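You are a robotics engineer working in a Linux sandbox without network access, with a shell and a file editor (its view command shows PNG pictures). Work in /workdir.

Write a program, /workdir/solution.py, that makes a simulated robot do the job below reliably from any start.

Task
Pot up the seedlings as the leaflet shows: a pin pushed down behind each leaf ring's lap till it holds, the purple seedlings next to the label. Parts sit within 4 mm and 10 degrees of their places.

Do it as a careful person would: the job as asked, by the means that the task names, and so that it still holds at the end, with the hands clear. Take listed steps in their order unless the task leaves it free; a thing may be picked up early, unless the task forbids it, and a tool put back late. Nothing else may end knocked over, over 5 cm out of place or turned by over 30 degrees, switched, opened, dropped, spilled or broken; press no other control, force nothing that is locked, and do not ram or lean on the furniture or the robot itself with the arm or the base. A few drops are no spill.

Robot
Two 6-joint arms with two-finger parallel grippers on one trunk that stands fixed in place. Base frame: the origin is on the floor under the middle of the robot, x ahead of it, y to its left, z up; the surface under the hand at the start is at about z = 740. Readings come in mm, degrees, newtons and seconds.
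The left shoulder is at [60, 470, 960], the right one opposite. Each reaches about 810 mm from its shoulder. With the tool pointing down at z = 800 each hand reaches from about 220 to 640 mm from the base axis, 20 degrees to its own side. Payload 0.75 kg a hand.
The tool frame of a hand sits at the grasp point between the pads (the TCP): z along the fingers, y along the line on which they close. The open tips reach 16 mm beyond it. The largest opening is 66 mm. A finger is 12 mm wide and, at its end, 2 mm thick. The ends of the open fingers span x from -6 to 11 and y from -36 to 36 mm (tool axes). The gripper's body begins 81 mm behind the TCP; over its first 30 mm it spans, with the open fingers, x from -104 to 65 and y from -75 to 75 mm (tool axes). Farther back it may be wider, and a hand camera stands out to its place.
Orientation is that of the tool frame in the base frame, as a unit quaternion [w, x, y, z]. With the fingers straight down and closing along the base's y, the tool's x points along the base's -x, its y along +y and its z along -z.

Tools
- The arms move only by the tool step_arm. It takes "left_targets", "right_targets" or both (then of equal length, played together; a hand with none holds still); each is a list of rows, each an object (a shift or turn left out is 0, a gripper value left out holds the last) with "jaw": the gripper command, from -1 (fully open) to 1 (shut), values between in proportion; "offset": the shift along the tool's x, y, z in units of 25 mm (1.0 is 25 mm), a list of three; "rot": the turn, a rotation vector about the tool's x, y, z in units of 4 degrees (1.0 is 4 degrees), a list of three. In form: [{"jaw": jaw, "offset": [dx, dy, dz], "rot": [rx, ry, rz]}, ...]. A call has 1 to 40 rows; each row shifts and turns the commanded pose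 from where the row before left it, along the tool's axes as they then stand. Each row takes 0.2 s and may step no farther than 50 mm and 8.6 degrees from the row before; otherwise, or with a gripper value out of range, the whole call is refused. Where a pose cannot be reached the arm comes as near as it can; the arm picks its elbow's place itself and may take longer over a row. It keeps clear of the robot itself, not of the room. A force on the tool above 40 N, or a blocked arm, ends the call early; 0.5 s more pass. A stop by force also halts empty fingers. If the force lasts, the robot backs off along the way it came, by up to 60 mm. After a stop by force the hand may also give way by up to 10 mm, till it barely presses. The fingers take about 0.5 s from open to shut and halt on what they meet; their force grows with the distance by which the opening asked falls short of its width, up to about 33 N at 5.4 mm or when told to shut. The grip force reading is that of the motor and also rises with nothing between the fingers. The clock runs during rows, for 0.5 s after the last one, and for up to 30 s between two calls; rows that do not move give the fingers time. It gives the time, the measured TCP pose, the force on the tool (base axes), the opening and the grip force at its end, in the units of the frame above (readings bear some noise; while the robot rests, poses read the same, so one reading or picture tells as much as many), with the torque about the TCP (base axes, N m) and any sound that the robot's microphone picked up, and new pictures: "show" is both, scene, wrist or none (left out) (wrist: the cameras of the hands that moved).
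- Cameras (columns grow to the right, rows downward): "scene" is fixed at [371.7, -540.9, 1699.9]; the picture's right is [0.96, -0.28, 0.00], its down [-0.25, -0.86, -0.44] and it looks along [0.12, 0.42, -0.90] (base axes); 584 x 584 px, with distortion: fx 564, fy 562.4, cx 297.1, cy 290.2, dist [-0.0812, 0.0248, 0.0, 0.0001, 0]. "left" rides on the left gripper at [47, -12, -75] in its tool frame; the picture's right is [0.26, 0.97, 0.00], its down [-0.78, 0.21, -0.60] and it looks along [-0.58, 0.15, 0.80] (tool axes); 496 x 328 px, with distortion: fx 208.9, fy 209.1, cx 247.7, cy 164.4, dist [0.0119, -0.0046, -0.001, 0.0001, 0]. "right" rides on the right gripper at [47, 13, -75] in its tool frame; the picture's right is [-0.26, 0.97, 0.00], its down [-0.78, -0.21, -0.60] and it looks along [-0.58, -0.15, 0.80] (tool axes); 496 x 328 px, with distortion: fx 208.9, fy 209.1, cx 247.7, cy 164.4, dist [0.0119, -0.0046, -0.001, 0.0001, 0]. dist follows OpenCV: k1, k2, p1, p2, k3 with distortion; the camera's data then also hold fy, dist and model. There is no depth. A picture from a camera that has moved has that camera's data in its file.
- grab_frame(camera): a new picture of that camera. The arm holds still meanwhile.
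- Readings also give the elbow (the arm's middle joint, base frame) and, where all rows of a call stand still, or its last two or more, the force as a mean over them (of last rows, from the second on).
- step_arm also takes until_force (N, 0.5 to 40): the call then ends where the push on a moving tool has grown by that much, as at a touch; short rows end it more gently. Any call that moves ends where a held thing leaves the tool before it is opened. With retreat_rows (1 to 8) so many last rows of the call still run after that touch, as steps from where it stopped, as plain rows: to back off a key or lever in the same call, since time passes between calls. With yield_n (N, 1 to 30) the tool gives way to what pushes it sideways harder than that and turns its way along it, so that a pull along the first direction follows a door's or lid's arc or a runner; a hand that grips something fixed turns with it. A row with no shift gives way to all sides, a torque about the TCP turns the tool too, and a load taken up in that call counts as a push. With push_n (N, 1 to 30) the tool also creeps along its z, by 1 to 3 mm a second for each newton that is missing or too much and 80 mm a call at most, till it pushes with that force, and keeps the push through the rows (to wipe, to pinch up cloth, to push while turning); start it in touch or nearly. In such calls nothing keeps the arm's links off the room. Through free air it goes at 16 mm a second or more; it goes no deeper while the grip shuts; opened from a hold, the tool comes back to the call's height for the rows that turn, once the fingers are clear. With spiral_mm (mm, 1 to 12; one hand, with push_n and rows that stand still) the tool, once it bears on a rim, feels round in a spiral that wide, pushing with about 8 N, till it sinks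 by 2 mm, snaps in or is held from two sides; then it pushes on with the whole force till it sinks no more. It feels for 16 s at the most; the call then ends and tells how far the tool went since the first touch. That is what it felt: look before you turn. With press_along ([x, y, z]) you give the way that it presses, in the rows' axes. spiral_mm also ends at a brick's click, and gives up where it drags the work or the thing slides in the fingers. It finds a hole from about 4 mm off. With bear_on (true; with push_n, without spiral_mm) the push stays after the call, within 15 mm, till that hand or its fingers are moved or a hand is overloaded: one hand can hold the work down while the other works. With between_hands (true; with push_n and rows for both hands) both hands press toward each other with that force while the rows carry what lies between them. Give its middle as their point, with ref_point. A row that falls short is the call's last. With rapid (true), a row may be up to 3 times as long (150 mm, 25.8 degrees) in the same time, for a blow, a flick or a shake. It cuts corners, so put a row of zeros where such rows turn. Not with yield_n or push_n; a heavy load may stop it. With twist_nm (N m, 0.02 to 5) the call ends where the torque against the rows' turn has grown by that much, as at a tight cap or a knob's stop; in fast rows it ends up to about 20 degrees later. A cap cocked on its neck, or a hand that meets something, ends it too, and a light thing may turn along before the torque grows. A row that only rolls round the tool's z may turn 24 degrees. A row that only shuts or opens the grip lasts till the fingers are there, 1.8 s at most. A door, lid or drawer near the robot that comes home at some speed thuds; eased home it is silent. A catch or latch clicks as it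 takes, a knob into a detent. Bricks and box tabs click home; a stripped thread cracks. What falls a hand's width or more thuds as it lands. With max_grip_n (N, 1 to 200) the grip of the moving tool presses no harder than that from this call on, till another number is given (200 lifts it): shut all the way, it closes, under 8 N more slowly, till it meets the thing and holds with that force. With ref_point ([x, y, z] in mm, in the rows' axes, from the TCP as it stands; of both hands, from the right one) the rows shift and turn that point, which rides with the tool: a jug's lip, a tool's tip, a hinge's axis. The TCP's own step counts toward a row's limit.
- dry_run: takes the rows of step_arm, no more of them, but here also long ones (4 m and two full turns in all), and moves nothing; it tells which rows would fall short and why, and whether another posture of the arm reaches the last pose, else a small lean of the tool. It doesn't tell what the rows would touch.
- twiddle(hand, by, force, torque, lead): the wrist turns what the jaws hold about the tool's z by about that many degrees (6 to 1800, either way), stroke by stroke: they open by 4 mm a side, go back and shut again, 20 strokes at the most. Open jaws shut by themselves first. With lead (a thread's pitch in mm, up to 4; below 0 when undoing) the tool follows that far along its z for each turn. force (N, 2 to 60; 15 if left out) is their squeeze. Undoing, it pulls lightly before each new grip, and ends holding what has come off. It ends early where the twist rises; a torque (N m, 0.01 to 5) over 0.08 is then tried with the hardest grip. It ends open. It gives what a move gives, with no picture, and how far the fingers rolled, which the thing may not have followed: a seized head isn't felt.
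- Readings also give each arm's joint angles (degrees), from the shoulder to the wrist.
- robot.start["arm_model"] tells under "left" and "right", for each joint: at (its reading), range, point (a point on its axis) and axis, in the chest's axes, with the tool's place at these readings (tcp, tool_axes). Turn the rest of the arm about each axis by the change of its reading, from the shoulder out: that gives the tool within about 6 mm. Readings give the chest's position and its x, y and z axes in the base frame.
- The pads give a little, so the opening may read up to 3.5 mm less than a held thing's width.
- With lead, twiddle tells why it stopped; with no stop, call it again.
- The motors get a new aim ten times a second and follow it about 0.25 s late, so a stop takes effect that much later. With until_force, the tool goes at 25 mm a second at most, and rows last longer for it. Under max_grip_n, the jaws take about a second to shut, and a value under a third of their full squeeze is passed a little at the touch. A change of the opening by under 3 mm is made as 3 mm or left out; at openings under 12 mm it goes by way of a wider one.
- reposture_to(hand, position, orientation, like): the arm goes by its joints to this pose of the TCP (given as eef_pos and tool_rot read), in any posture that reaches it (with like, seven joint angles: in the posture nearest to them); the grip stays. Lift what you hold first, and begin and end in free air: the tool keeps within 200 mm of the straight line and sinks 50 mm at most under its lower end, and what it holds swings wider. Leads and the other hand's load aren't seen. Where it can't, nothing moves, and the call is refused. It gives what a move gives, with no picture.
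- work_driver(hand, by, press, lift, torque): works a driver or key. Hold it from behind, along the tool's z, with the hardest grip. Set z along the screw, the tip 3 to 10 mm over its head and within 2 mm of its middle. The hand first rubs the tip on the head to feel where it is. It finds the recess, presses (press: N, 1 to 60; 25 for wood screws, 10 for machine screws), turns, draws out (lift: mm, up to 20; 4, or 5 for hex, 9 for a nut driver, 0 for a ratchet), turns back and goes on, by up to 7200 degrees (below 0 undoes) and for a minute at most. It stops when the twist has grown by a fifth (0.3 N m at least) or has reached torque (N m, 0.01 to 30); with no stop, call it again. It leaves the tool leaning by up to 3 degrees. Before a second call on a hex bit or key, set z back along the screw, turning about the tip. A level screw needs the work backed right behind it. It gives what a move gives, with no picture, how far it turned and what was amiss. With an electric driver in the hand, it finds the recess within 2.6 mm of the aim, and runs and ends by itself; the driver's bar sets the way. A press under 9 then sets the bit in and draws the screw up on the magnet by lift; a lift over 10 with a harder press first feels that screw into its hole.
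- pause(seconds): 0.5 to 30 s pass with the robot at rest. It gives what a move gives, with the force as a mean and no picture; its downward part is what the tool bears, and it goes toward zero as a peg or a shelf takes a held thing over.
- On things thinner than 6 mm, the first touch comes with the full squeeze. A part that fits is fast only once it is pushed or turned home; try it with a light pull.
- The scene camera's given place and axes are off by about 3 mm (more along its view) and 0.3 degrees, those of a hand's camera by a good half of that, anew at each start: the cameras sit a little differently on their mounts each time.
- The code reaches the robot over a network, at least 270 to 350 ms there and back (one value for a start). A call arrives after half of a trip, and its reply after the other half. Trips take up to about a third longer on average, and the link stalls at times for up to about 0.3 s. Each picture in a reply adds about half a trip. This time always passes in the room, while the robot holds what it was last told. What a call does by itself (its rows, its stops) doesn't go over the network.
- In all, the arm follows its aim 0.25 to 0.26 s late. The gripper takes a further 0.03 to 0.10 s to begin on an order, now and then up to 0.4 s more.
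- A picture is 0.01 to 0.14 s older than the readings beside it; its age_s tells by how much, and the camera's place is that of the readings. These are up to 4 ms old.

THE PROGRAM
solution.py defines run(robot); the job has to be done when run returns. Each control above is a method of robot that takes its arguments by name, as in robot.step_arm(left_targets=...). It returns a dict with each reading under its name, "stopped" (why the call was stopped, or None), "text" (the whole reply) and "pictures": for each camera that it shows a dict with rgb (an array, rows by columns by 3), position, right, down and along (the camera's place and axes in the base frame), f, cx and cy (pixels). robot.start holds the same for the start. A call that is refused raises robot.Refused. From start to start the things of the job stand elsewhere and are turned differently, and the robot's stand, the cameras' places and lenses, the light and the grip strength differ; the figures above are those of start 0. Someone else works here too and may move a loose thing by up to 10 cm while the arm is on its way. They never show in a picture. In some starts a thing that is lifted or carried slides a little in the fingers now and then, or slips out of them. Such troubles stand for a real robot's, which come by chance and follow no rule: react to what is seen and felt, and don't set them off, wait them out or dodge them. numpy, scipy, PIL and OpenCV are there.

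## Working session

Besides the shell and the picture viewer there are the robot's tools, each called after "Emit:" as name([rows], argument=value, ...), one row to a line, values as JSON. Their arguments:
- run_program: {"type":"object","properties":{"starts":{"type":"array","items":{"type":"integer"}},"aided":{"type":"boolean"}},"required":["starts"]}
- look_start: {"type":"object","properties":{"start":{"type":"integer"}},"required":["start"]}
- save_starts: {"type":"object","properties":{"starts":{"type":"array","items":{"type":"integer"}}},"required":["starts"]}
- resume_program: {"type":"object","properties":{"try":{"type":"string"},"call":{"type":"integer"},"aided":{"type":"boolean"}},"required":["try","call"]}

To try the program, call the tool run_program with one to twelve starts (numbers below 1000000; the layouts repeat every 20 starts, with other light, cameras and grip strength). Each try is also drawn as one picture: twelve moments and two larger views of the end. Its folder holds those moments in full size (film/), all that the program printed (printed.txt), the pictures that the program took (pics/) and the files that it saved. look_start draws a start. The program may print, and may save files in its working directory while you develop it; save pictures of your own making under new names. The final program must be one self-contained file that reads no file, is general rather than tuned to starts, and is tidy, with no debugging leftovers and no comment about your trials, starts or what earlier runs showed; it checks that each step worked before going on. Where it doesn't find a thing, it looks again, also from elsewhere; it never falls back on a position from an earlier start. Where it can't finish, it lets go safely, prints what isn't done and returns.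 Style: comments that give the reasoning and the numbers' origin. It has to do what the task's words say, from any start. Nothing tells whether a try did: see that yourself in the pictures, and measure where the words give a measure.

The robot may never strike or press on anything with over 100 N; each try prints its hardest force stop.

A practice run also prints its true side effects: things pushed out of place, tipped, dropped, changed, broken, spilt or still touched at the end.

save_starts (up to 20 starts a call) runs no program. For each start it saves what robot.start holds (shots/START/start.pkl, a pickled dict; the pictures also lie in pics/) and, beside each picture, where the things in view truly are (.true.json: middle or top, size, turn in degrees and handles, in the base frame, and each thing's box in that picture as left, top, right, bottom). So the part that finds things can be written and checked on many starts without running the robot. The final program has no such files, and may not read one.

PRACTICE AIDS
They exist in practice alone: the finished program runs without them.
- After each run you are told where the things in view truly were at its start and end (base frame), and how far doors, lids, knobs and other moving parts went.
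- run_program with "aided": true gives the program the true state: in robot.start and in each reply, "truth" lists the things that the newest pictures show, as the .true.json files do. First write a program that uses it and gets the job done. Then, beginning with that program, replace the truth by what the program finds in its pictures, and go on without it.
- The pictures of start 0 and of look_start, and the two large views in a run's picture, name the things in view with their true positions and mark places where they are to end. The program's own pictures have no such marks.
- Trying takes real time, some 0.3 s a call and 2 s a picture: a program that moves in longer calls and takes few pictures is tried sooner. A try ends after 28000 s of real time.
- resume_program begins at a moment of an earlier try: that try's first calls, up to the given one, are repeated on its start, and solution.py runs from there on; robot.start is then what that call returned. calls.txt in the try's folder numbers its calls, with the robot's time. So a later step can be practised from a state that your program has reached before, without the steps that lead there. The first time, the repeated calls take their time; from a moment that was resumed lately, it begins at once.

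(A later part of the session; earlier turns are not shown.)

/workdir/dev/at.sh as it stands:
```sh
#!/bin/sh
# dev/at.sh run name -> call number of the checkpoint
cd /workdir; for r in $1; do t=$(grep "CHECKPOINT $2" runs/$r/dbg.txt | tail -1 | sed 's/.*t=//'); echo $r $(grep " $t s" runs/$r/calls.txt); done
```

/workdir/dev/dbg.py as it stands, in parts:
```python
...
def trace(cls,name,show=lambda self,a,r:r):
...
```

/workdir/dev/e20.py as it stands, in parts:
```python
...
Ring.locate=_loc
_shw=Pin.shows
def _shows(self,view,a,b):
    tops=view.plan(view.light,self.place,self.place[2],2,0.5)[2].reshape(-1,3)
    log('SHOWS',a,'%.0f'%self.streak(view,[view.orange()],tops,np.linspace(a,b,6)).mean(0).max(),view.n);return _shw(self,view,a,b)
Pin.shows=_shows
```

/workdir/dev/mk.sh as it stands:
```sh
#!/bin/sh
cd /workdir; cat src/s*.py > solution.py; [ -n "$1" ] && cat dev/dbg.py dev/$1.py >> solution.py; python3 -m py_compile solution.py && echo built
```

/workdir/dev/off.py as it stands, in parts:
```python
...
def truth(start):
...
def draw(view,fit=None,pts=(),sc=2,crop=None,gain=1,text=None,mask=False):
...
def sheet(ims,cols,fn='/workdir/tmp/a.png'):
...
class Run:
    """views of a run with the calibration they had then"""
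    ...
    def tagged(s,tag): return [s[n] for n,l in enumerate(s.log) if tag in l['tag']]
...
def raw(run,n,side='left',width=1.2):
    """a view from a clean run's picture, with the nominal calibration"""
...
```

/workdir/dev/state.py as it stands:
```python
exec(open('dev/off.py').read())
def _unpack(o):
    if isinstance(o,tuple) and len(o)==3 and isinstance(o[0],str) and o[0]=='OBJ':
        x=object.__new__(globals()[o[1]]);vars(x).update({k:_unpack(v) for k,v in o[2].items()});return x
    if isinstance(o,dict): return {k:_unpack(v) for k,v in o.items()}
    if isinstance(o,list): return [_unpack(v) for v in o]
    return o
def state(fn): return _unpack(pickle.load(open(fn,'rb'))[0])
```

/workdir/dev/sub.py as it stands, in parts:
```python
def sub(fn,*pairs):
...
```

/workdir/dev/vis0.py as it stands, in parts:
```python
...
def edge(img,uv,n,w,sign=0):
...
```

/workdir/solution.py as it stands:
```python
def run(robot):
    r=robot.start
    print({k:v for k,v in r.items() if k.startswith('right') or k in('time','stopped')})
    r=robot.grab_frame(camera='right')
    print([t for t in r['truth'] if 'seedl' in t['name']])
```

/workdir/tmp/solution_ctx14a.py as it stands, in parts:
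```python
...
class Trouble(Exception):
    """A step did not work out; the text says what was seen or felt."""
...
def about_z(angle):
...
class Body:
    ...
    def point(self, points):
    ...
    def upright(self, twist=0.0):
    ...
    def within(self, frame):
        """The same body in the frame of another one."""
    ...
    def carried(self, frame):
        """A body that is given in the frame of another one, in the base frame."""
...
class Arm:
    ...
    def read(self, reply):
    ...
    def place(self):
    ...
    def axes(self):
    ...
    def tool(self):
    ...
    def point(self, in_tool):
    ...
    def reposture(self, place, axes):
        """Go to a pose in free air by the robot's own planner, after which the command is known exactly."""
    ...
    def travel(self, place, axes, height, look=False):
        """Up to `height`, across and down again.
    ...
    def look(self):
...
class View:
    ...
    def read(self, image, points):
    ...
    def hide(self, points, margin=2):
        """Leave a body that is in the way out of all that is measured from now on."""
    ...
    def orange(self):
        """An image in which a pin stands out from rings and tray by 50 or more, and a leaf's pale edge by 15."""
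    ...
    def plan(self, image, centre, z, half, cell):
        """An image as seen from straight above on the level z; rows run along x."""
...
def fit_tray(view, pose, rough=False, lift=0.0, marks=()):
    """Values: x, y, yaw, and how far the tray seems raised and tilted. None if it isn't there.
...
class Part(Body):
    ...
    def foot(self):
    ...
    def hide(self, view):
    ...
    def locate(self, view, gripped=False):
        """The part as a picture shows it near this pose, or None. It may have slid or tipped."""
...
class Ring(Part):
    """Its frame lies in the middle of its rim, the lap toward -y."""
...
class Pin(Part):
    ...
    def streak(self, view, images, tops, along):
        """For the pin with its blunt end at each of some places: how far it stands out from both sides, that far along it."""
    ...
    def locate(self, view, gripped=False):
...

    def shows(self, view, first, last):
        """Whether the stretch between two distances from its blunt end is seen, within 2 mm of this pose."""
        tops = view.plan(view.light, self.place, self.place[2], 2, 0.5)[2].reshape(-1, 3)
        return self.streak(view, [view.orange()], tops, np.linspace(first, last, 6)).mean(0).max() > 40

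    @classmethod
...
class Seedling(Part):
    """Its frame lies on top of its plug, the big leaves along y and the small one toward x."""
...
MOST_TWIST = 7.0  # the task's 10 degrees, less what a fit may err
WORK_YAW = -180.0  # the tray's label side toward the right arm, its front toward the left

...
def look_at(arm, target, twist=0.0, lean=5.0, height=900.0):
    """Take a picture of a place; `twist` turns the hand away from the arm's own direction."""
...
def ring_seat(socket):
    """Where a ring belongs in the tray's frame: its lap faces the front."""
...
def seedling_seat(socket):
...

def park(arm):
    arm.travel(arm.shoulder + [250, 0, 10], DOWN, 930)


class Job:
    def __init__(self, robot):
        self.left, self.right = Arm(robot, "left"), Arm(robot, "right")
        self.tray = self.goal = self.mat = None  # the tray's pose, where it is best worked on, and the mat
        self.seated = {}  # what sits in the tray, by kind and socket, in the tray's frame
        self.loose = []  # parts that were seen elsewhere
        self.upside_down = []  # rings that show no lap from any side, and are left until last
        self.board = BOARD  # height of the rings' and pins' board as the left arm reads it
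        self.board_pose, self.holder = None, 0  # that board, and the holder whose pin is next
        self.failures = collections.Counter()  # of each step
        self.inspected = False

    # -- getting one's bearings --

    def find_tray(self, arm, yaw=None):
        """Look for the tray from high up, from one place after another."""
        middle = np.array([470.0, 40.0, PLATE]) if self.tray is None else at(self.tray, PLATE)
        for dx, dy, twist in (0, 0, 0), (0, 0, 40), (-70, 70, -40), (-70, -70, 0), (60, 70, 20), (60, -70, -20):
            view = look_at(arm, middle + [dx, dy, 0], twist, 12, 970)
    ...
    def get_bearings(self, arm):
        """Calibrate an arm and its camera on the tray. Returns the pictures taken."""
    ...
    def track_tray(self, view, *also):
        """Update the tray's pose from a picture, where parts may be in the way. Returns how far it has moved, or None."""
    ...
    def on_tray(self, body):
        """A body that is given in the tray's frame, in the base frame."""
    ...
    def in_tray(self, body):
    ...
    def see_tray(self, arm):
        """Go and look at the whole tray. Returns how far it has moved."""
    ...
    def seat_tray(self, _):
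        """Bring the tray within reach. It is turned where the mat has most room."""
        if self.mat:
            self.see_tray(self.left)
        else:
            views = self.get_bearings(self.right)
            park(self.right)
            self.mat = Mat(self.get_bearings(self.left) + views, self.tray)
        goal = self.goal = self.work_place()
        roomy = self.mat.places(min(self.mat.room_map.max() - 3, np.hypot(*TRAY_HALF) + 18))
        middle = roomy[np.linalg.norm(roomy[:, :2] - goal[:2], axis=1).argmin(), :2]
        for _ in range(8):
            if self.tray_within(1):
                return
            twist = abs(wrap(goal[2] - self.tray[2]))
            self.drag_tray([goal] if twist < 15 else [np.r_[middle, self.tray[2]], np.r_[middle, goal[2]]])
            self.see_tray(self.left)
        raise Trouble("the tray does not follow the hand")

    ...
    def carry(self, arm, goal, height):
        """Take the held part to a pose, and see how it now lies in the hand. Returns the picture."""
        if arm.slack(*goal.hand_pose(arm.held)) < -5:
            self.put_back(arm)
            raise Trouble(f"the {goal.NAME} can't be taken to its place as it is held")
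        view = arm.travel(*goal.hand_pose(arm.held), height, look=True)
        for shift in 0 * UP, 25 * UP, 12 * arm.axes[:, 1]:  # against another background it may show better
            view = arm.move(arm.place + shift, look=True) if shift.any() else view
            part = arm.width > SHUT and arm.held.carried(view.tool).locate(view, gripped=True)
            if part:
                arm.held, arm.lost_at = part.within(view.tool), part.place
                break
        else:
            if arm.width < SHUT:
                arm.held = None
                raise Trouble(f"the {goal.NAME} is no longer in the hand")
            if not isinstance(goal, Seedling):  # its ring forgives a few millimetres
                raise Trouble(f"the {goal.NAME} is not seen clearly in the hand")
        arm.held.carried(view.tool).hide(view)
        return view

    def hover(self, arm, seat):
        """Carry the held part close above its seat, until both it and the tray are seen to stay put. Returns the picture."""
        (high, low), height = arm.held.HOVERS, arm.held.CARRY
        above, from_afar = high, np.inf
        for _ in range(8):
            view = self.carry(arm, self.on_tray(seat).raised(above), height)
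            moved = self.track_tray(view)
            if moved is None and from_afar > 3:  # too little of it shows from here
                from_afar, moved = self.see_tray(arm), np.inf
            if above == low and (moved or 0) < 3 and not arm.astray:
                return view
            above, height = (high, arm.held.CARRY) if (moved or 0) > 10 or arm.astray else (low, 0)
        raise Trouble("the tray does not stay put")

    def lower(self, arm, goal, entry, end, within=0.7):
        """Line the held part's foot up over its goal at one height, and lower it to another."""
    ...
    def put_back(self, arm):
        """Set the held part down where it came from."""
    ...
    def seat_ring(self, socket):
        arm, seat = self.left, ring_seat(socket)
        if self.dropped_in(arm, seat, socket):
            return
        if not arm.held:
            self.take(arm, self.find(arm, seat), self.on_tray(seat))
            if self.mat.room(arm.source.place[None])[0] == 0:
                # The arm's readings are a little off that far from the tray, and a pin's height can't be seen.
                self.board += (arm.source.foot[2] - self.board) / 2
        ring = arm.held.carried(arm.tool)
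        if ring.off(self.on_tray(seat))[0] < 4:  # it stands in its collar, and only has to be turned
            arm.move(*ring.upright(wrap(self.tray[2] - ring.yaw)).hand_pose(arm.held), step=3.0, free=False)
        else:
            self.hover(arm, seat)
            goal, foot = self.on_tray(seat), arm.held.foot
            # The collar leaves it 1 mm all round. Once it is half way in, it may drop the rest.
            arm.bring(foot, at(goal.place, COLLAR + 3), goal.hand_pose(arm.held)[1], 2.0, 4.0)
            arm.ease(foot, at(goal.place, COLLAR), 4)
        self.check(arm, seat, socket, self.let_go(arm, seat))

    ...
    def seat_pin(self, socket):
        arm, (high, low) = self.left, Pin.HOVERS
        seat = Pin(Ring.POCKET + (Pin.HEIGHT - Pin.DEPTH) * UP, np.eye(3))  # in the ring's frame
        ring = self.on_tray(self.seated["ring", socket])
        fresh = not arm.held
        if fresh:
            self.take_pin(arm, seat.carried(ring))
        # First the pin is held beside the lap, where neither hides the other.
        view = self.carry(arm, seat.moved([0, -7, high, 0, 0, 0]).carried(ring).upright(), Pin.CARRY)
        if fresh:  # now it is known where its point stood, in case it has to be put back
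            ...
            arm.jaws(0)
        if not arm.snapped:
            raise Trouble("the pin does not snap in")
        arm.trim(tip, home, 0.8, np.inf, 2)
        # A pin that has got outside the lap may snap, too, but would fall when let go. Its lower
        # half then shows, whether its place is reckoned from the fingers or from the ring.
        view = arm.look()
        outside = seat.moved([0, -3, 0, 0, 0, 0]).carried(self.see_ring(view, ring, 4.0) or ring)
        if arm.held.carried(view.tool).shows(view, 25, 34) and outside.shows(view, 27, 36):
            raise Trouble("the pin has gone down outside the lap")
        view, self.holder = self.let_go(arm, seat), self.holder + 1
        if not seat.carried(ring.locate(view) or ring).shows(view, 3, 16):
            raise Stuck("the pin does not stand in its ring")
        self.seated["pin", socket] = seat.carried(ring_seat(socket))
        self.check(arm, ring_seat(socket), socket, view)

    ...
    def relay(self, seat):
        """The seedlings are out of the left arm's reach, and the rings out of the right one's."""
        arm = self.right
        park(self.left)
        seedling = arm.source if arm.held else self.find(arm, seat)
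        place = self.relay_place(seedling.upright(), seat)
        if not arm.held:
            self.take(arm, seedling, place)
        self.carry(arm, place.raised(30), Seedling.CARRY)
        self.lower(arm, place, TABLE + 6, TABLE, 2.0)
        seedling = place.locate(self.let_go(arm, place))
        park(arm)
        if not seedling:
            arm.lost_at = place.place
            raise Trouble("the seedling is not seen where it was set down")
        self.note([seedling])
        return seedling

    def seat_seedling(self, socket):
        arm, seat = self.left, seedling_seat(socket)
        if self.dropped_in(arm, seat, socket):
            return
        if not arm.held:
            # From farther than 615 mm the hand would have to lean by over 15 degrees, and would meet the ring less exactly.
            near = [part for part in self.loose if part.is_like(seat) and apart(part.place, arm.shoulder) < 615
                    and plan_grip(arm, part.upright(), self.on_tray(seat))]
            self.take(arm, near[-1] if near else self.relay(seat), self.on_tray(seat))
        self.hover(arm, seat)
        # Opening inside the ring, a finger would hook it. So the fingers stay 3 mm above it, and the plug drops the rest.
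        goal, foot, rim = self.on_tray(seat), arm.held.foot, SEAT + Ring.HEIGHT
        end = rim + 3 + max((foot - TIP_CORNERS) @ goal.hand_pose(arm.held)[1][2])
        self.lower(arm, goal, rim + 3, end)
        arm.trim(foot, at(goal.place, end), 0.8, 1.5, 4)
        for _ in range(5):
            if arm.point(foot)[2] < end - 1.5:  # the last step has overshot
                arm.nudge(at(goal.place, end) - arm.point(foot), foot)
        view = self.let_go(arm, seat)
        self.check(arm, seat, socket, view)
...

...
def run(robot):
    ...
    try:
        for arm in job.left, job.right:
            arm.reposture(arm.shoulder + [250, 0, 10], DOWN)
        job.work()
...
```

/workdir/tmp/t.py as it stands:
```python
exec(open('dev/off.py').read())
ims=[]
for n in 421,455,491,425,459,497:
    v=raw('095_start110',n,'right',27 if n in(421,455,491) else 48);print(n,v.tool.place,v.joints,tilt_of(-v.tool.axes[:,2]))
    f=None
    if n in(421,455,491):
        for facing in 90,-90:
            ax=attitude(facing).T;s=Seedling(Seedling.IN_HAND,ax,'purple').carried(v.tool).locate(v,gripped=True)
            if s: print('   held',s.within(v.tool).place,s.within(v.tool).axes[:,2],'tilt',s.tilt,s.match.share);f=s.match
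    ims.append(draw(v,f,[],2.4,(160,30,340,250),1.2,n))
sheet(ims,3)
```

```bash
cd /workdir && cp tmp/solution_ctx14a.py solution.py && cat dev/off.py dev/t.sh; cat dev/sub.py; grep -n "carry/relay" runs/079_start87/dbg.txt | head -3; ls runs/079_start87
```

```text
"""offline helpers: load the source parts and saved views"""
import glob,pickle,json,sys,numpy as np,cv2
open('/workdir/tmp/all.py','w').write(''.join(open(f).read() for f in sorted(glob.glob('/workdir/src/s*.py'))))
exec(compile(open('/workdir/tmp/all.py').read(),'/workdir/tmp/all.py','exec'))
class FakeRobot:
    def __init__(s,start): s.start=pickle.load(open(f'/workdir/shots/{start%20}/start.pkl','rb')) if isinstance(start,int) else start
def truth(start):
    out={}
    for c in('scene','left','right'):
        for t in json.load(open(f'/workdir/shots/{start%20}/pics/000_{c}.true.json'))['things']: out[(t['name'],tuple(t['centre']))]=t
    return list(out.values())
def pic(fn):
    c=json.load(open(fn+'.json'));c['rgb']=cv2.imread(fn+'.png')[...,::-1].copy();c['position']=np.array(c['position']);return c
def load(arm,fn,width=66): return View(arm,{'pictures':{arm.side:pic(fn)},arm.side+'_width':width})
def draw(view,fit=None,pts=(),sc=2,crop=None,gain=1,text=None,mask=False):
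    im=np.clip(view.rgb[...,::-1]*gain,0,255).astype(np.uint8)
    if mask: im[view.free<.5,0]=160
    im=cv2.resize(im,None,fx=sc,fy=sc,interpolation=cv2.INTER_CUBIC)
    def dot(u,col):
        if np.abs(u).max()<3000: cv2.circle(im,(int(round(((u[0]+.5)*sc-.5)*16)),int(round(((u[1]+.5)*sc-.5)*16))),17,col,-1,cv2.LINE_AA,4)
    for f in (fit if isinstance(fit,list) else [fit] if fit else []):
        for u,h,s in zip(view.project(np.concatenate([c.points for c in f.curves])),f.hit,f.seen):
            if s: dot(u,(255,255,0) if h else (0,0,255))
    for P in pts:
        for u in view.project(np.atleast_2d(P)): dot(u,(255,0,255))
    if crop: im=im[int(crop[1]*sc):int(crop[3]*sc),int(crop[0]*sc):int(crop[2]*sc)].copy()
    if text is not None: cv2.putText(im,str(text),(3,14),0,.5,(0,255,255))
    return im
def sheet(ims,cols,fn='/workdir/tmp/a.png'):
    h=max(i.shape[0] for i in ims);w=max(i.shape[1] for i in ims)
    ims=[cv2.copyMakeBorder(i,0,h-i.shape[0],0,w-i.shape[1],0) for i in ims]
    while len(ims)%cols: ims.append(np.zeros_like(ims[0]))
    cv2.imwrite(fn,np.vstack([np.hstack(ims[i:i+cols]) for i in range(0,len(ims),cols)]))
np.set_printoptions(precision=2,suppress=True,linewidth=170)
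def view_of(arm,reply): arm.read(reply);return View(arm)
def views_of(run,side,tag=None):
    d=pickle.load(open(f'/workdir/runs/{run}/log.pkl','rb'));arm=Arm(FakeRobot(d['start']),side)
    L=[l for l in d['log'] if l['side']==side];V=[view_of(arm,l['reply']) for l in L]
    for v,l in zip(V,L): v.log=l
    calibrate_mount(arm,V)
    return arm,[v for v in V if tag in(None,v.log['tag'])]

def calibrated(st,side):
    t=[t for t in truth(st) if 'tray' in t['name']][0];pose=np.array([*t['centre'][:2],t['yaw']])
    arm,V=views_of(f'010_start{st}',side);S=[(v,fit_tray(v,pose,True)) for v in V if v.log['tag']=='tray']
    p,_=calibrate(arm,[s for s in S if s[1]][:7]);arm.error[6:8]+=pose[:2]-p[:2];[v.correct() for v in V];return arm,V

class Run:
    """views of a run with the calibration they had then"""
    def __init__(s,name):
        d=pickle.load(open(glob.glob(f'/workdir/runs/{name}*/log.pkl')[0],'rb'));s.log=d['log'];s.start=d['start'];s.robot=FakeRobot(d['start'])
    def __getitem__(s,n):
        l=s.log[n];arm=Arm(s.robot,l['side']);arm.error=l['error'];arm.mount=l['mount'];v=view_of(arm,l['reply']);v.log=l;v.n=n;return v
    def tagged(s,tag): return [s[n] for n,l in enumerate(s.log) if tag in l['tag']]
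def tr(v,key): return [t for t in v.log['reply'].get('truth',[]) if key in t['name']]
def bundle(views,model,shared,spread,poses,reaches=(5,3,2,2)):
    """shared shape values + 6 free values per view; model(view_index, pose, shared)"""
    x=np.array(shared,float);P=np.array(poses,float);ns=len(x);spread=np.array(spread,float);x0=x.copy();k=P.shape[1]
    for reach in reaches:
        rows=[];b=[]
        for i,v in enumerate(views):
            pr=lambda y:v.project(np.concatenate([c.points for c in model(i,y[ns:],y[:ns])]));y=np.r_[x,P[i]]
            f,nn,seen,m=(np.concatenate(p) for p in zip(*(c.search(v,reach) for c in model(i,P[i],x))))
            h=pr(y);J=np.array([((pr(y+d)-h)*nn).sum(1)/.02 for d in np.eye(len(y))*.02]).T[m]
            A=np.zeros((len(J),ns+k*len(views)));A[:,:ns]=J[:,:ns];A[:,ns+k*i:ns+k*i+k]=J[:,ns:];rows.append(A);b.append(((f-h)*nn).sum(1)[m])
        A=np.vstack(rows);b=np.concatenate(b);ch=np.zeros(A.shape[1]);sc=max(.35,reach/4);pri=np.r_[spread,np.full(P.size,30.)]
        for _ in range(8):
            w=1/(1+((b-A@ch)/sc)**2)/(2*sc)**2;N=A.T@(A*w[:,None])+np.diag(pri**-2.);ch=np.linalg.solve(N,A.T@(w*b)+np.r_[(x0-x)/spread**2,np.zeros(P.size)])
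        x=x+ch[:ns];P=P+ch[ns:].reshape(P.shape)
    return x,P,np.sqrt(np.diag(np.linalg.inv(N)))[:ns],np.median(np.abs(b-A@ch))
def multi(views,model,guess,spread,reaches=(6,4,2.5,2,2)):
    x=np.array(guess,float);spread=np.array(spread,float)
    for reach in reaches:
        A=[];b=[]
        for v in views:
            pr=lambda y:v.project(np.concatenate([c.points for c in model(v,y)]))
            f,nn,seen,m=(np.concatenate(p) for p in zip(*(c.search(v,reach) for c in model(v,x))))
            h=pr(x);A.append(np.array([((pr(x+d)-h)*nn).sum(1)/.02 for d in np.eye(len(x))*.02]).T[m]);b.append(((f-h)*nn).sum(1)[m])
        A=np.vstack(A);b=np.concatenate(b);ch=np.zeros(len(x));sc=max(.4,reach/4)
        for _ in range(8):
            w=1/(1+((b-A@ch)/sc)**2)/(2*sc)**2;N=A.T@(A*w[:,None])+np.diag(spread**-2.);ch=np.linalg.solve(N,A.T@(w*b)+(guess-x)/spread**2)
        x=x+ch
    return x,np.sqrt(np.diag(np.linalg.inv(N))),np.median(np.abs(b-A@ch)),len(b)
def raw(run,n,side='left',width=1.2):
    """a view from a clean run's picture, with the nominal calibration"""
    c=pic(f'/workdir/runs/{run}/pics/{n:03d}_{side}');arm=Arm(FakeRobot(int(run.split('start')[1])),side)
    axes=camera_axes(c)@arm.mount_axes.T;arm.joints=arm.inverse(c['position']-axes@arm.mount,axes);arm.width=width;arm.reply={'pictures':{side:c}};v=View(arm);v.n=n;return v
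#!/bin/sh
cd /workdir; rm -f tmp/a.png; (echo "exec(open('dev/off.py').read())"; cat) > tmp/t.py; python3 tmp/t.py 2>&1 | tail -${1:-60}
def sub(fn,*pairs):
    import glob
    fn=glob.glob('/workdir/src/'+fn+'*.py')[0] if '/' not in fn else fn
    s=open(fn).read()
    for a,b in pairs:
        assert a in s,(fn,a)
        s=s.replace(a,b)
    open(fn,'w').write(s)
390:  view 86 _follow/carry/relay t=838
414:  view 94 _follow/carry/relay t=927
438:  view 102 _follow/carry/relay t=1026
calls.txt
dbg.txt
film
film.png
label.state
log.pkl
moves.txt
pics
pin.state
printed.txt
ring.state
seedling.state
solution.py
tray.state
```

```bash
cd /workdir && dev/t.sh 80 <<'E'
exec(open('dev/state.py').read().split('\n',1)[1])
import re
for k in (84,85,87,94,95,96,97,98,99):
    name=f'079_start{k}';R=Run(name);j=state(f'runs/{name}/pin.state');tray=j.tray.copy();out=[]
    for v in R.tagged('carry/relay'):
        j.tray=tray.copy();j.loose=[]
        s=Seedling(v.tool.point(Seedling.IN_HAND),about_z(tray[2]),'green');s.hide(v)
        m=j.track_tray(v)
        out.append(None if m is None else (j.tray-tray).round(1).tolist())
    print(k,out)
E
```

```text
84 [None, None, None, None, None, None]
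85 [[2.9, 1.7, 1.0], [3.0, 1.1, 0.7], [3.1, 1.4, 0.9], [3.3, 1.3, 1.0], [3.0, 1.3, 0.8], [2.9, 1.3, 1.0]]
87 [None, None, None, None, None, None]
94 [[4.6, -3.1, -0.1], [4.9, -3.6, -0.2], [4.8, -3.5, -0.2], [4.9, -3.6, -0.2], [4.8, -3.3, -0.2], [5.0, -3.2, -0.2]]
95 [[1.6, 1.5, -0.1], [1.3, 1.7, -0.0], [1.6, 1.6, -0.1], [1.5, 2.0, -0.1], [1.7, 1.8, -0.1], [1.8, 1.4, -0.3]]
96 [[0.7, -2.9, -0.3], [-0.3, -3.3, -0.2], [0.1, -3.1, -0.3], [0.4, -3.0, -0.4], [0.4, -3.0, -0.3], [0.1, -3.0, -0.2]]
97 [[-2.4, -1.4, 0.1], [-2.5, -0.6, 0.2], [-2.7, -1.3, 0.2], [-2.3, -1.4, 0.0], [-2.6, -1.7, 0.1], [-2.5, -1.9, 0.0]]
98 [[2.5, 2.5, 1.0], [2.8, 2.3, 0.8], [2.8, 2.2, 0.8], [2.8, 2.1, 0.8], [2.6, 2.3, 0.8], [2.7, 2.4, 0.9]]
99 [[1.2, 1.2, 1.1], [0.9, 1.1, 1.2], [1.0, 1.2, 1.1], [1.4, 1.0, 1.0], [1.5, 0.7, 0.9], [1.1, 1.1, 1.1]]
```

```bash
cd /workdir && dev/t.sh 80 <<'E'
import re
for k in (84,85,87,94,95,96,97,98,99):
    name=f'079_start{k}';R=Run(name);P={}
    t=[t for t in truth(k) if 'tray' in t['name']][0];pose=np.array([*t['centre'][:2],t['yaw']])
    for side in 'left','right':
        idx=[n for n,l in enumerate(R.log) if l['side']==side and 'get_bearings' in l['tag']]
        last=[l for l in R.log if l['side']==side][-1];F=[]
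        for n in idx[-8:-2]:
            R.log[n]['error']=last['error'];R.log[n]['mount']=last['mount'];v=R[n]
            f=fit_tray(v,pose,rough=True)
            if f: F.append(f.values[:3])
        P[side]=np.median(F,0)
    txt=open(f'runs/{name}/dbg.txt').read().replace('array','').replace('np.float64','')
    num=lambda s:[float(x) for x in re.findall(r'-?\d+\.?\d*',s)[:2]]
    L=[l for l in txt.split('\n') if l.startswith('relay_place') or l.startswith("take ('seedling")]
    D=[np.subtract(num(L[i+2]),num(L[i])) for i in range(len(L)-2) if L[i].startswith('relay') and L[i+2].startswith('take') and L[i+1].startswith('take')]
    print(k,pose,'left-right',P['left']-P['right'],'landed',np.median(D,0),np.std(D,0))
E
```

```text
84 [436.  53. -99.] left-right [ 1.83 -4.46  0.06] landed [ 3.65 -6.5 ] [0.97 0.53]
85 [521. 111. -88.] left-right [-4.78 -1.6  -1.18] landed [-5.6   1.35] [1.02 1.12]
87 [519. 131. -92.] left-right [ 3.85 -9.73 -0.93] landed [ 2.55 -6.45] [1.03 1.15]
94 [ 512.   27. -100.] left-right [-4.68  1.86 -0.12] landed [-3.45  1.8 ] [1.47 1.62]
95 [456.  43. -99.] left-right [-1.66 -3.49 -0.24] landed [-2.45 -3.15] [0.93 0.99]
96 [ 536.   40. -103.] left-right [1.36 4.72 0.23] landed [1.85 0.8 ] [1.45 1.68]
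97 [440.  36. -89.] left-right [ 1.22  1.98 -0.15] landed [2.4 2.2] [0.76 1.09]
98 [ 425.   86. -109.] left-right [-2.55 -0.72 -1.02] landed [-1.9 -1.6] [0.47 1.06]
99 [455.  57. -96.] left-right [-1.28  0.11 -0.79] landed [-1.65 -2.65] [0.81 1.45]
```

```bash
cd /workdir && grep -H "no longer in the hand" runs/0[6-9]*/printed.txt | sed 's/runs\///;s/\/printed.txt//' | awk -F: '{print $1, $2}' | tr '\n' ';'; echo; cat runs/07[09]*/printed.txt runs/084*/printed.txt runs/095*/printed.txt | sed 's/ [0-9]:/:/' | sed 's/[0-9.]\+/N/g' | sort | uniq -c | sort -rn
```

```text
062_start63 pin 6;062_start63 pin 6;062_start67 ring 5;062_start67 ring 5;066_start81 ring 5;070_start84 ring 2;070_start85 ring 2;070_start85 ring 3;070_start87 ring 5;070_start89 ring 6;070_start90 pin 6;070_start90 pin 6;070_start90 pin 6;070_start90 pin 6;070_start90 Giving up;070_start91 ring 1;079_start90 ring 2;079_start90 pin 5;079_start97 ring 2;084_start101 ring 4;084_start102 ring 3;084_start109 ring 1;084_start109 ring 4;095_start112 ring 2;095_start116 ring 1;095_start118 ring 4;
     34 All six seedlings are potted up, and the label is inN
     15 ring: the ring is no longer in the hand
     12 ring: no ring is seen
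      8 pin: no pin is found
      7 ring: the ring is no longer where it was
      6 pin: the pin has missed the gap behind the lap
      5 pin: the pin is no longer in the hand
      4 seedling: the left arm stopped: out of reach
      4 pin: the ring sits N mm and N degrees off
      3 seedling: the seedling is out of the left arm's reach
      3 ring: the fingers have missed the ring
      3 Not done: pin N, seedling N, seedling N, seedling N, seedling N, seedling N, seedling N, label N, last look N
      2 Not done: ring N, pin N, pin N, pin N, pin N, pin N, pin N, seedling N, seedling N, seedling N, seedling N, seedling N, seedling N, label N, last look N
      2 Giving up: no ring is seen
      1 seedling: the seedling is not seen where it was set down
      1 seedling: no seedling is seen
      1 pin: the pin does not stand in its ring
      1 pin: the pin does not snap in
      1 Not done: seedling N, seedling N, seedling N, seedling N, label N, last look N
      1 Giving up: the pin is no longer in the hand
      1 Giving up: the pin does not stand in its ring
      1 Giving up: the left arm stopped: out of reach
      1 Giving up: no pin is found
```

```bash
cd /workdir && dev/t.sh < tmp/post.py; grep -n "def orange" -A8 src/s3*.py; grep -n "class View" -A50 src/s3*.py | head -80
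```

```text
102 [(91, 30), (88, 22), (105, 29), (95, 22)]
100 [(116, 10), (85, 27), (92, 30)]
101 [(58, 9), (78, 6), (76, 22), (70, 14)]
102 []
103 [(77, 25), (90, 26), (95, 23), (95, 33), (77, 33)]
104 [(82, 25), (88, 29), (88, 31)]
105 [(71, 21), (78, 17), (78, 20), (62, 21)]
106 [(61, 4), (54, 9), (78, 11), (61, 5), (68, 9)]
107 [(77, 17), (65, 16), (68, 19), (73, 15), (71, 14)]
108 [(94, 31), (77, 26), (119, 12), (104, 30), (95, 25)]
109 [(89, 20), (83, 22), (95, 32), (82, 30), (79, 35)]
110 [(64, 23), (62, 21), (75, 28), (62, 21)]
111 [(79, 18), (80, 11), (83, 15), (66, 15)]
112 [(55, 7), (52, 20), (73, 19), (62, 18), (47, 17), (39, 11)]
113 [(75, 23), (80, 20), (76, 19), (86, 21), (74, 19)]
114 [(80, 24), (97, 22), (76, 25), (70, 29), (102, 27)]
115 [(98, 29), (87, 25), (83, 27), (103, 35), (83, 36)]
116 [(79, 23), (80, 21), (106, 19), (81, 6), (81, 28), (78, 20)]
117 [(64, 13), (47, 19), (65, 17), (46, 13)]
118 [(87, 32), (79, 23), (97, 35), (82, 34)]
119 [(108, 38), (97, 25), (114, 33), (96, 40), (105, 39)]
92:    def orange(self):
93-        """An image in which a pin stands out from rings and tray by 50 or more, and a leaf's pale edge by 15."""
94-        return self.warmth - 2 * self.greenness
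95-
96-    def leaf(self):
97-        """1 where the picture has the warm green of leaves: wood has no more green than the mean of its red and
98-        blue, and the mat's green is bluish."""
99-        red, green, blue = np.moveaxis(self.balanced(), 2, 0)
100-        return ((green > 1.2 * (red + blue) / 2) & (red > blue)).astype(np.float32)
20:class View:
21-    """A hand camera's picture, with the pose of the hand that took it."""
22-
23-    def __init__(self, arm):
24-        picture = arm.reply["pictures"][arm.side]
25-        self.arm, self.joints, self.width = arm, arm.joints, arm.width
26-        self.rgb = cv2.GaussianBlur(np.asarray(picture["rgb"], np.float32), (0, 0), 0.6)
27-        self.focal = np.array([picture["f"], picture["fy"]])
28-        self.centre = np.array([picture["cx"], picture["cy"]])
29-        self.distortion = np.array(picture["dist"], float)
30-        self.correct()
31-        # Measures in per cent of the brightness, so that exposure does not matter. Colour is
32-        # divided by the neighbourhood's brightness: a pixel's own would shift the edges.
33-        red, green, blue = np.moveaxis(self.rgb, 2, 0)
34-        grey = self.rgb.mean(2)
35-        self.around = around = (cv2.GaussianBlur(grey, (0, 0), 6) + 25) / 100
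36-        self.light = grey / around
37-        self.greenness = cv2.GaussianBlur(green - red, (0, 0), 0.7) / around
38-        self.warmth = cv2.GaussianBlur(red - blue, (0, 0), 0.5) / around
39-        self.whole = np.zeros(self.light.shape, np.float32)
40-        self.whole[3:-3, 3:-3] = 1
41-        self.free = self.whole.copy()
42-        for sign in (-1, 1):
43-            finger = (np.r_[FINGER, FINGER_ROOT] - [0, (OPEN - self.width) / 2, 0]) * [1, sign, 1]
44-            self.hide(self.tool.point(finger), 4)
45-        self.fingers = self.free == 0
46-
47-    def correct(self):
48-        """Place the camera by what is now known of the arm."""
49-        self.tool = Body(*self.arm.pose_at(self.joints))
50-        self.eye, self.axes = self.tool.point(self.arm.mount), self.tool.axes @ self.arm.mount_axes
51-
52-    def project(self, points):
53-        local = (np.asarray(points, float) - self.eye) @ self.axes
54-        flat = np.clip(local[..., :2] / np.maximum(local[..., 2:], 1.0), -20, 20)
55-        x, y = flat[..., 0], flat[..., 1]
56-        r = np.minimum(x * x + y * y, 3.0)  # the lens model holds inside the picture only
57-        k1, k2, p1, p2, k3 = self.distortion
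58-        gain = 1 + r * (k1 + r * (k2 + r * k3))
59-        return np.stack([x * gain + 2 * p1 * x * y + p2 * (r + 2 * x * x),
60-                         y * gain + p1 * (r + 2 * y * y) + 2 * p2 * x * y], -1) * self.focal + self.centre
61-
62-    def read(self, image, points):
63-        return sample(image, self.project(points))
64-
65-    def ray(self, pixels):
66-        pixels = np.asarray(pixels, float)
67-        matrix = np.array([[self.focal[0], 0, self.centre[0]], [0, self.focal[1], self.centre[1]], [0, 0, 1]])
68-        flat = cv2.undistortPoints(pixels.reshape(-1, 1, 2), matrix, self.distortion)[:, 0]
69-        return unit(np.c_[flat, np.ones(len(flat))] @ self.axes.T).reshape(pixels.shape[:-1] + (3,))
70-
```

```bash
cd /workdir && python3 - <<'E'
exec(open('dev/sub.py').read())
sub('s6',('''    def shows(self, view, first, last):
        """Whether the stretch between two distances from its blunt end is seen, within 2 mm of this pose."""
        tops = view.plan(view.light, self.place, self.place[2], 2, 0.5)[2].reshape(-1, 3)
        return self.streak(view, [view.orange()], tops, np.linspace(first, last, 6)).mean(0).max() > 40
''','''    def contrast(self, view, first, last):
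        """How well the stretch between two distances from its blunt end shows, within 2 mm of this pose."""
        tops = view.plan(view.light, self.place, self.place[2], 2, 0.5)[2].reshape(-1, 3)
        return self.streak(view, [view.orange()], tops, np.linspace(first, last, 6)).mean(0).max()

    def stands_in(self, ring, view):
        """Whether it is seen at this pose in a ring's frame. Cameras differ, so a place farther round is the measure."""
        ring = ring.locate(view) or ring
        here, beside = (self.carried(way).contrast(view, 3, 16) for way in (ring, ring.upright(40)))
        return here > max(1.5 * beside, 25)  # a pin shows over twice as well as the leaf's edge
'''))
sub('s8',('''def park(arm):
    arm.travel(arm.shoulder + [250, 0, 10], DOWN, 930)
''','''def park(arm):
    if np.linalg.norm(arm.place - arm.shoulder - REST) > 40:
        arm.travel(arm.shoulder + REST, DOWN, 930)
'''),
('''WORK_YAW = -180.0''','''REST = np.array([250.0, 0.0, 10.0])  # ahead of its shoulder, a hand is out of the other one's way
WORK_YAW = -180.0'''),
('''        self.inspected = False

''','''        self.inspected = False

    def use(self, arm):
        """Only one arm at a time works over the table. Returns it, once the other one is parked."""
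        park(self.right if arm is self.left else self.left)
        return arm

'''),
('''            self.see_tray(self.left)
        else:
            views = self.get_bearings(self.right)
            park(self.right)
            self.mat = Mat(self.get_bearings(self.left) + views, self.tray)
''','''            self.see_tray(self.use(self.left))
        else:
            views = [view for arm in (self.right, self.left) for view in self.get_bearings(self.use(arm))]
            self.mat = Mat(views, self.tray)
'''))
sub('s9',
('arm, seat = self.left, ring_seat(socket)','arm, seat = self.use(self.left), ring_seat(socket)'),
('arm, (high, low) = self.left, Pin.HOVERS','arm, (high, low) = self.use(self.left), Pin.HOVERS'),
('arm, seat = self.left, seedling_seat(socket)','arm, seat = self.use(self.left), seedling_seat(socket)'),
('''        if arm.held.carried(view.tool).shows(view, 25, 34) and outside.shows(view, 27, 36):
''','''        if min(arm.held.carried(view.tool).contrast(view, 25, 34), outside.contrast(view, 27, 36)) > 40:
'''),
('''        if not seat.carried(ring.locate(view) or ring).shows(view, 3, 16):
''','''        from_aside = (look_at(arm, ring.place, twist, 5, ring.place[2] + 70) for twist in (-30, 30))
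        if not any(seat.stands_in(ring, one) for one in itertools.chain([view], from_aside)):
'''),
('''        arm = self.right
        park(self.left)
        seedling = arm.source''','''        arm, tray = self.use(self.right), self.tray
        # The arms read one place up to 10 mm apart, which would set the plug on the tray's edge. So they are made to agree.
        if self.see_tray(arm) < 20:
            arm.error[6:8] += (tray - self.tray)[:2]
            self.tray = tray
        seedling = arm.source'''),
('''        self.lower(arm, place, TABLE + 6, TABLE, 2.0)
''','''        self.lower(arm, place, PLATE + 4, TABLE, 2.0)
        seedling = arm.held.carried(arm.tool).locate(arm.look(), gripped=True)
        if seedling and seedling.tilt > 10:
            raise Trouble("the seedling does not stand flat on the mat")
'''),
('''        arm = self.right
        seat = self.in_tray(self.on_tray(Label''','''        arm = self.use(self.right)
        seat = self.in_tray(self.on_tray(Label'''),
('''            park(self.left)
            self.see_tray(arm)
''','''            self.see_tray(arm)
'''),
('''        park(self.right)
        self.see_tray(self.left)
''','''        self.see_tray(self.use(self.left))
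'''),
('''                        self.put_back(arm)
                steps''','''                        self.put_back(self.use(arm))
                steps'''),
('''            self.put_back(arm)
        park(arm)''','''            self.put_back(self.use(arm))
        park(arm)'''),
('arm.reposture(arm.shoulder + [250, 0, 10], DOWN)','arm.reposture(arm.shoulder + REST, DOWN)'))
sub('/workdir/dev/e20.py',('''_shw=Pin.shows
def _shows(self,view,a,b):
    tops=view.plan(view.light,self.place,self.place[2],2,0.5)[2].reshape(-1,3)
    log('SHOWS',a,'%.0f'%self.streak(view,[view.orange()],tops,np.linspace(a,b,6)).mean(0).max(),view.n);return _shw(self,view,a,b)
Pin.shows=_shows''','''trace(Pin,'contrast',lambda s,a,r:(a[1],round(float(r)),a[0].n))
_slo=Seedling.locate
def _sloc(self,view,gripped=False):
    r=_slo(self,view,gripped)
    if gripped and self.foot[2]<TABLE+5: log('ONMAT',B(r),tru(view.arm,'seedl',self.place))
    return r
Seedling.locate=_sloc'''))
E
grep -n "shows(" src/* dev/e31.py; dev/t.sh <<'E'
v0=raw('095_start110',491,'right',25.5);v1=raw('096_start110',497,'right',25.5)
s=Seedling(v0.tool.point(Seedling.IN_HAND),about_z(-179),'purple')
s=s.locate(v0,True);print(s.place,s.tilt,s.axes[:,2])
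t=s.within(v0.tool).carried(v1.tool).locate(v1,True);print(t.place,t.tilt,t.axes[:,2])
seat=Pin(Ring.POCKET + (Pin.HEIGHT - Pin.DEPTH) * UP, np.eye(3))
sheet([draw(v0,s.match),draw(v1,t.match)],2)
E
```

```text
[252.82 -80.47 814.55] 0.34159757638304866 [-0. -0.  1.]
[255.54 -87.07 794.32] 13.576525825145536 [ 0.09 -0.22  0.97]
```

```bash
cd /workdir && dev/mk.sh e20 && dev/at.sh "079_start87 079_start84" pin
```

```text
built
079_start87 350 801.2 s step_arm
079_start84 330 764.2 s step_arm
```

Emit:
resume_program(try="079_start87", call=350, aided=true)

```text
start 87: the program ran to its end; ended at 1510 s after 219 calls; force stops 0; side effects: none; picture: runs/098_start87/film.png
truly, at the start (base frame, mm): black potting tray middle [519.0, 131.0, 757.0], turned -92.0 degrees; rolled leaf ring middle [364.0, 513.0, 765.0], turned -73.0 degrees; green plug seedling middle [395.0, -65.0, 789.0], turned -90.0 degrees; rolled leaf ring middle [368.0, 438.0, 765.0], turned -128.0 degrees; green plug seedling middle [510.0, -145.0, 789.0], turned -90.0 degrees; rolled leaf ring middle [449.0, 515.0, 765.0], turned -28.0 degrees; green plug seedling middle [395.0, -225.0, 789.0], turned -90.0 degrees; rolled leaf ring middle [450.0, 439.0, 765.0], turned -83.0 degrees; purple plug seedling middle [524.0, -83.0, 789.0], turned -62.0 degrees; rolled leaf ring middle [530.0, 521.0, 765.0], turned -108.0 degrees; purple plug seedling middle [395.0, -145.0, 789.0], turned -90.0 degrees; purple plug seedling middle [510.0, -225.0, 789.0], turned -90.0 degrees; yellow row label middle [601.0, -125.0, 789.0], turned -90.0 degrees; parts board middle [480.0, -145.0, 754.0], turned -90.0 degrees; parts board middle [487.0, 449.0, 786.0], turned -88.0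 degrees
truly, at the end (base frame, mm): black potting tray middle [433.0, 146.0, 757.0], turned -179.0 degrees; rolled leaf ring middle [503.0, 195.0, 771.0], turned -174.0 degrees; green plug seedling middle [432.0, 190.0, 795.0], turned -178.0 degrees; rolled leaf ring middle [432.0, 193.0, 771.0], turned -180.0 degrees; green plug seedling middle [363.0, 189.0, 795.0], turned -178.0 degrees; rolled leaf ring middle [434.0, 123.0, 771.0], turned 180.0 degrees; green plug seedling middle [503.0, 192.0, 795.0], turned -179.0 degrees; rolled leaf ring middle [364.0, 121.0, 771.0], turned 177.0 degrees; purple plug seedling middle [504.0, 123.0, 795.0], turned -178.0 degrees; rolled leaf ring middle [362.0, 191.0, 771.0], turned -172.0 degrees; purple plug seedling middle [364.0, 119.0, 795.0], turned -178.0 degrees; rolled leaf ring middle [503.0, 124.0, 771.0], turned -178.0 degrees; purple plug seedling middle [434.0, 121.0, 795.0], turned -179.0 degrees; yellow row label middle [437.0, 69.0, 795.0], turned 2.0 degrees; palm rib pin middle [434.0, 141.0, 786.0], turned -152.0 degrees; palm rib pin middle [501.0, 213.0, 787.0], turned -156.0 degrees
```

```bash
cd /workdir && cat runs/098_start87/printed.txt; grep -E "^(##|relay_place|ONMAT|take|track_tray)" runs/098_start87/dbg.txt | sed 's/array//g;s/np.float64//g' | cut -c1-140 | head -44
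```

```text
## seedling 0 t=801
track_tray (11.6, ([ 429.5,  152.9, -178.1]))
relay_place (([318.2,   3.5, 780. ]), -178.9, 0.0)
take ('seedling', 'at', (([ 397.8, -146.5,  787.7]), -89.7, 0.0), 'true', ([395.0, -146.0, 789.0], -90.0, 2), 'lean 0', 'w', 26.2)
ONMAT (([317.8,   4.7, 780.6]), -178.6, 0.3) ([316.0, 6.0, 781.0], -179.0, 1)
take ('seedling', 'at', (([315.5,   5.5, 779.6]), -179.7, 0.0), 'true', ([317.0, 6.0, 781.0], -179.0, 1), 'lean 0', 'w', 27.0)
track_tray (0.7, ([ 434.7,  144.7, -179.1]))
track_tray (0.2, ([ 434.6,  144.5, -179.1]))
## seedling 1 t=895
track_tray (3.0, ([ 434. ,  144.1, -178.2]))
relay_place (([318.2,   3.5, 780. ]), -179.1, 0.0)
take ('seedling', 'at', (([ 514.2, -224.6,  788.3]), -89.9, 0.0), 'true', ([510.0, -224.0, 789.0], -90.0, 0), 'lean 0', 'w', 27.0)
ONMAT (([318.3,   4.2, 780.4]), -179.1, 0.3) ([316.0, 5.0, 781.0], -179.0, 0)
take ('seedling', 'at', (([315.9,   4.8, 779.4]), 179.9, 0.0), 'true', ([316.0, 6.0, 781.0], -179.0, 2), 'lean 0', 'w', 27.0)
track_tray (1.8, ([ 434.3,  145.3, -179.5]))
track_tray (1.4, ([ 435. ,  144.6, -179.4]))
## seedling 2 t=993
track_tray (2.7, ([ 435.2,  144.8, -178.4]))
relay_place (([318.2,   3.5, 780. ]), -179.4, 0.0)
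take ('seedling', 'at', (([526.9, -82.9, 788.6]), -61.7, 0.0), 'true', ([525.0, -83.0, 789.0], -62.0, 2), 'lean 10', 'w', 27.0)
ONMAT (([319. ,   2.7, 780.3]), -179.0, 1.7) ([317.0, 4.0, 781.0], -179.0, 2)
take ('seedling', 'at', (([315.7,   2.2, 779.4]), 179.6, 0.0), 'true', ([317.0, 2.0, 781.0], -179.0, 2), 'lean 0', 'w', 27.0)
track_tray (1.4, ([ 434.6,  145.4, -179.2]))
track_tray (0.3, ([ 434.5,  145.2, -179.2]))
## seedling 3 t=1091
track_tray (2.9, ([ 434.6,  144.9, -178.2]))
relay_place (([318.2,   3.5, 780. ]), -179.2, 0.0)
take ('seedling', 'at', (([ 513.4, -144.5,  788.5]), -89.9, 0.0), 'true', ([510.0, -147.0, 789.0], -89.0, 3), 'lean 1', 'w', 27.0)
ONMAT (([316.6,   1.5, 780.6]), -178.3, 0.6) ([314.0, 2.0, 781.0], -179.0, 1)
take ('seedling', 'at', (([313.8,   1.6, 779.6]), -179.8, 0.0), 'true', ([315.0, 2.0, 781.0], -179.0, 0), 'lean 0', 'w', 26.6)
track_tray (0.6, ([ 434.4,  144.6, -179.2]))
track_tray (0.8, ([ 434.9,  144.5, -179.1]))
## seedling 4 t=1187
track_tray (2.7, ([ 434.5,  145. , -178.3]))
relay_place (([318.2,   3.5, 780. ]), -179.1, 0.0)
take ('seedling', 'at', (([398.1, -66.3, 788. ]), -90.0, 0.0), 'true', ([395.0, -67.0, 789.0], -90.0, 1), 'lean 0', 'w', 27.0)
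ONMAT (([316.8,   1.9, 780.2]), -178.8, 2.2) ([314.0, 3.0, 781.0], -179.0, 2)
take ('seedling', 'at', (([313.3,   1.5, 779.6]), 179.8, 0.0), 'true', ([314.0, 2.0, 781.0], -179.0, 0), 'lean 0', 'w', 26.2)
track_tray (0.9, ([ 434.5,  144.6, -179.3]))
track_tray (0.9, ([ 435.3,  144.3, -179.2]))
## seedling 5 t=1291
track_tray (3.2, ([ 434.5,  144.2, -178.2]))
relay_place (([318.2,   3.5, 780. ]), -179.2, 0.0)
take ('seedling', 'at', (([ 399.2, -226. ,  787.3]), -89.8, 0.0), 'true', ([396.0, -226.0, 789.0], -90.0, 0), 'lean 0', 'w', 26.6)
```

```bash
cd /workdir && dev/mk.sh && rm -rf tmp/src_ctx15a && cp -r src tmp/src_ctx15a
```

```text
built
```

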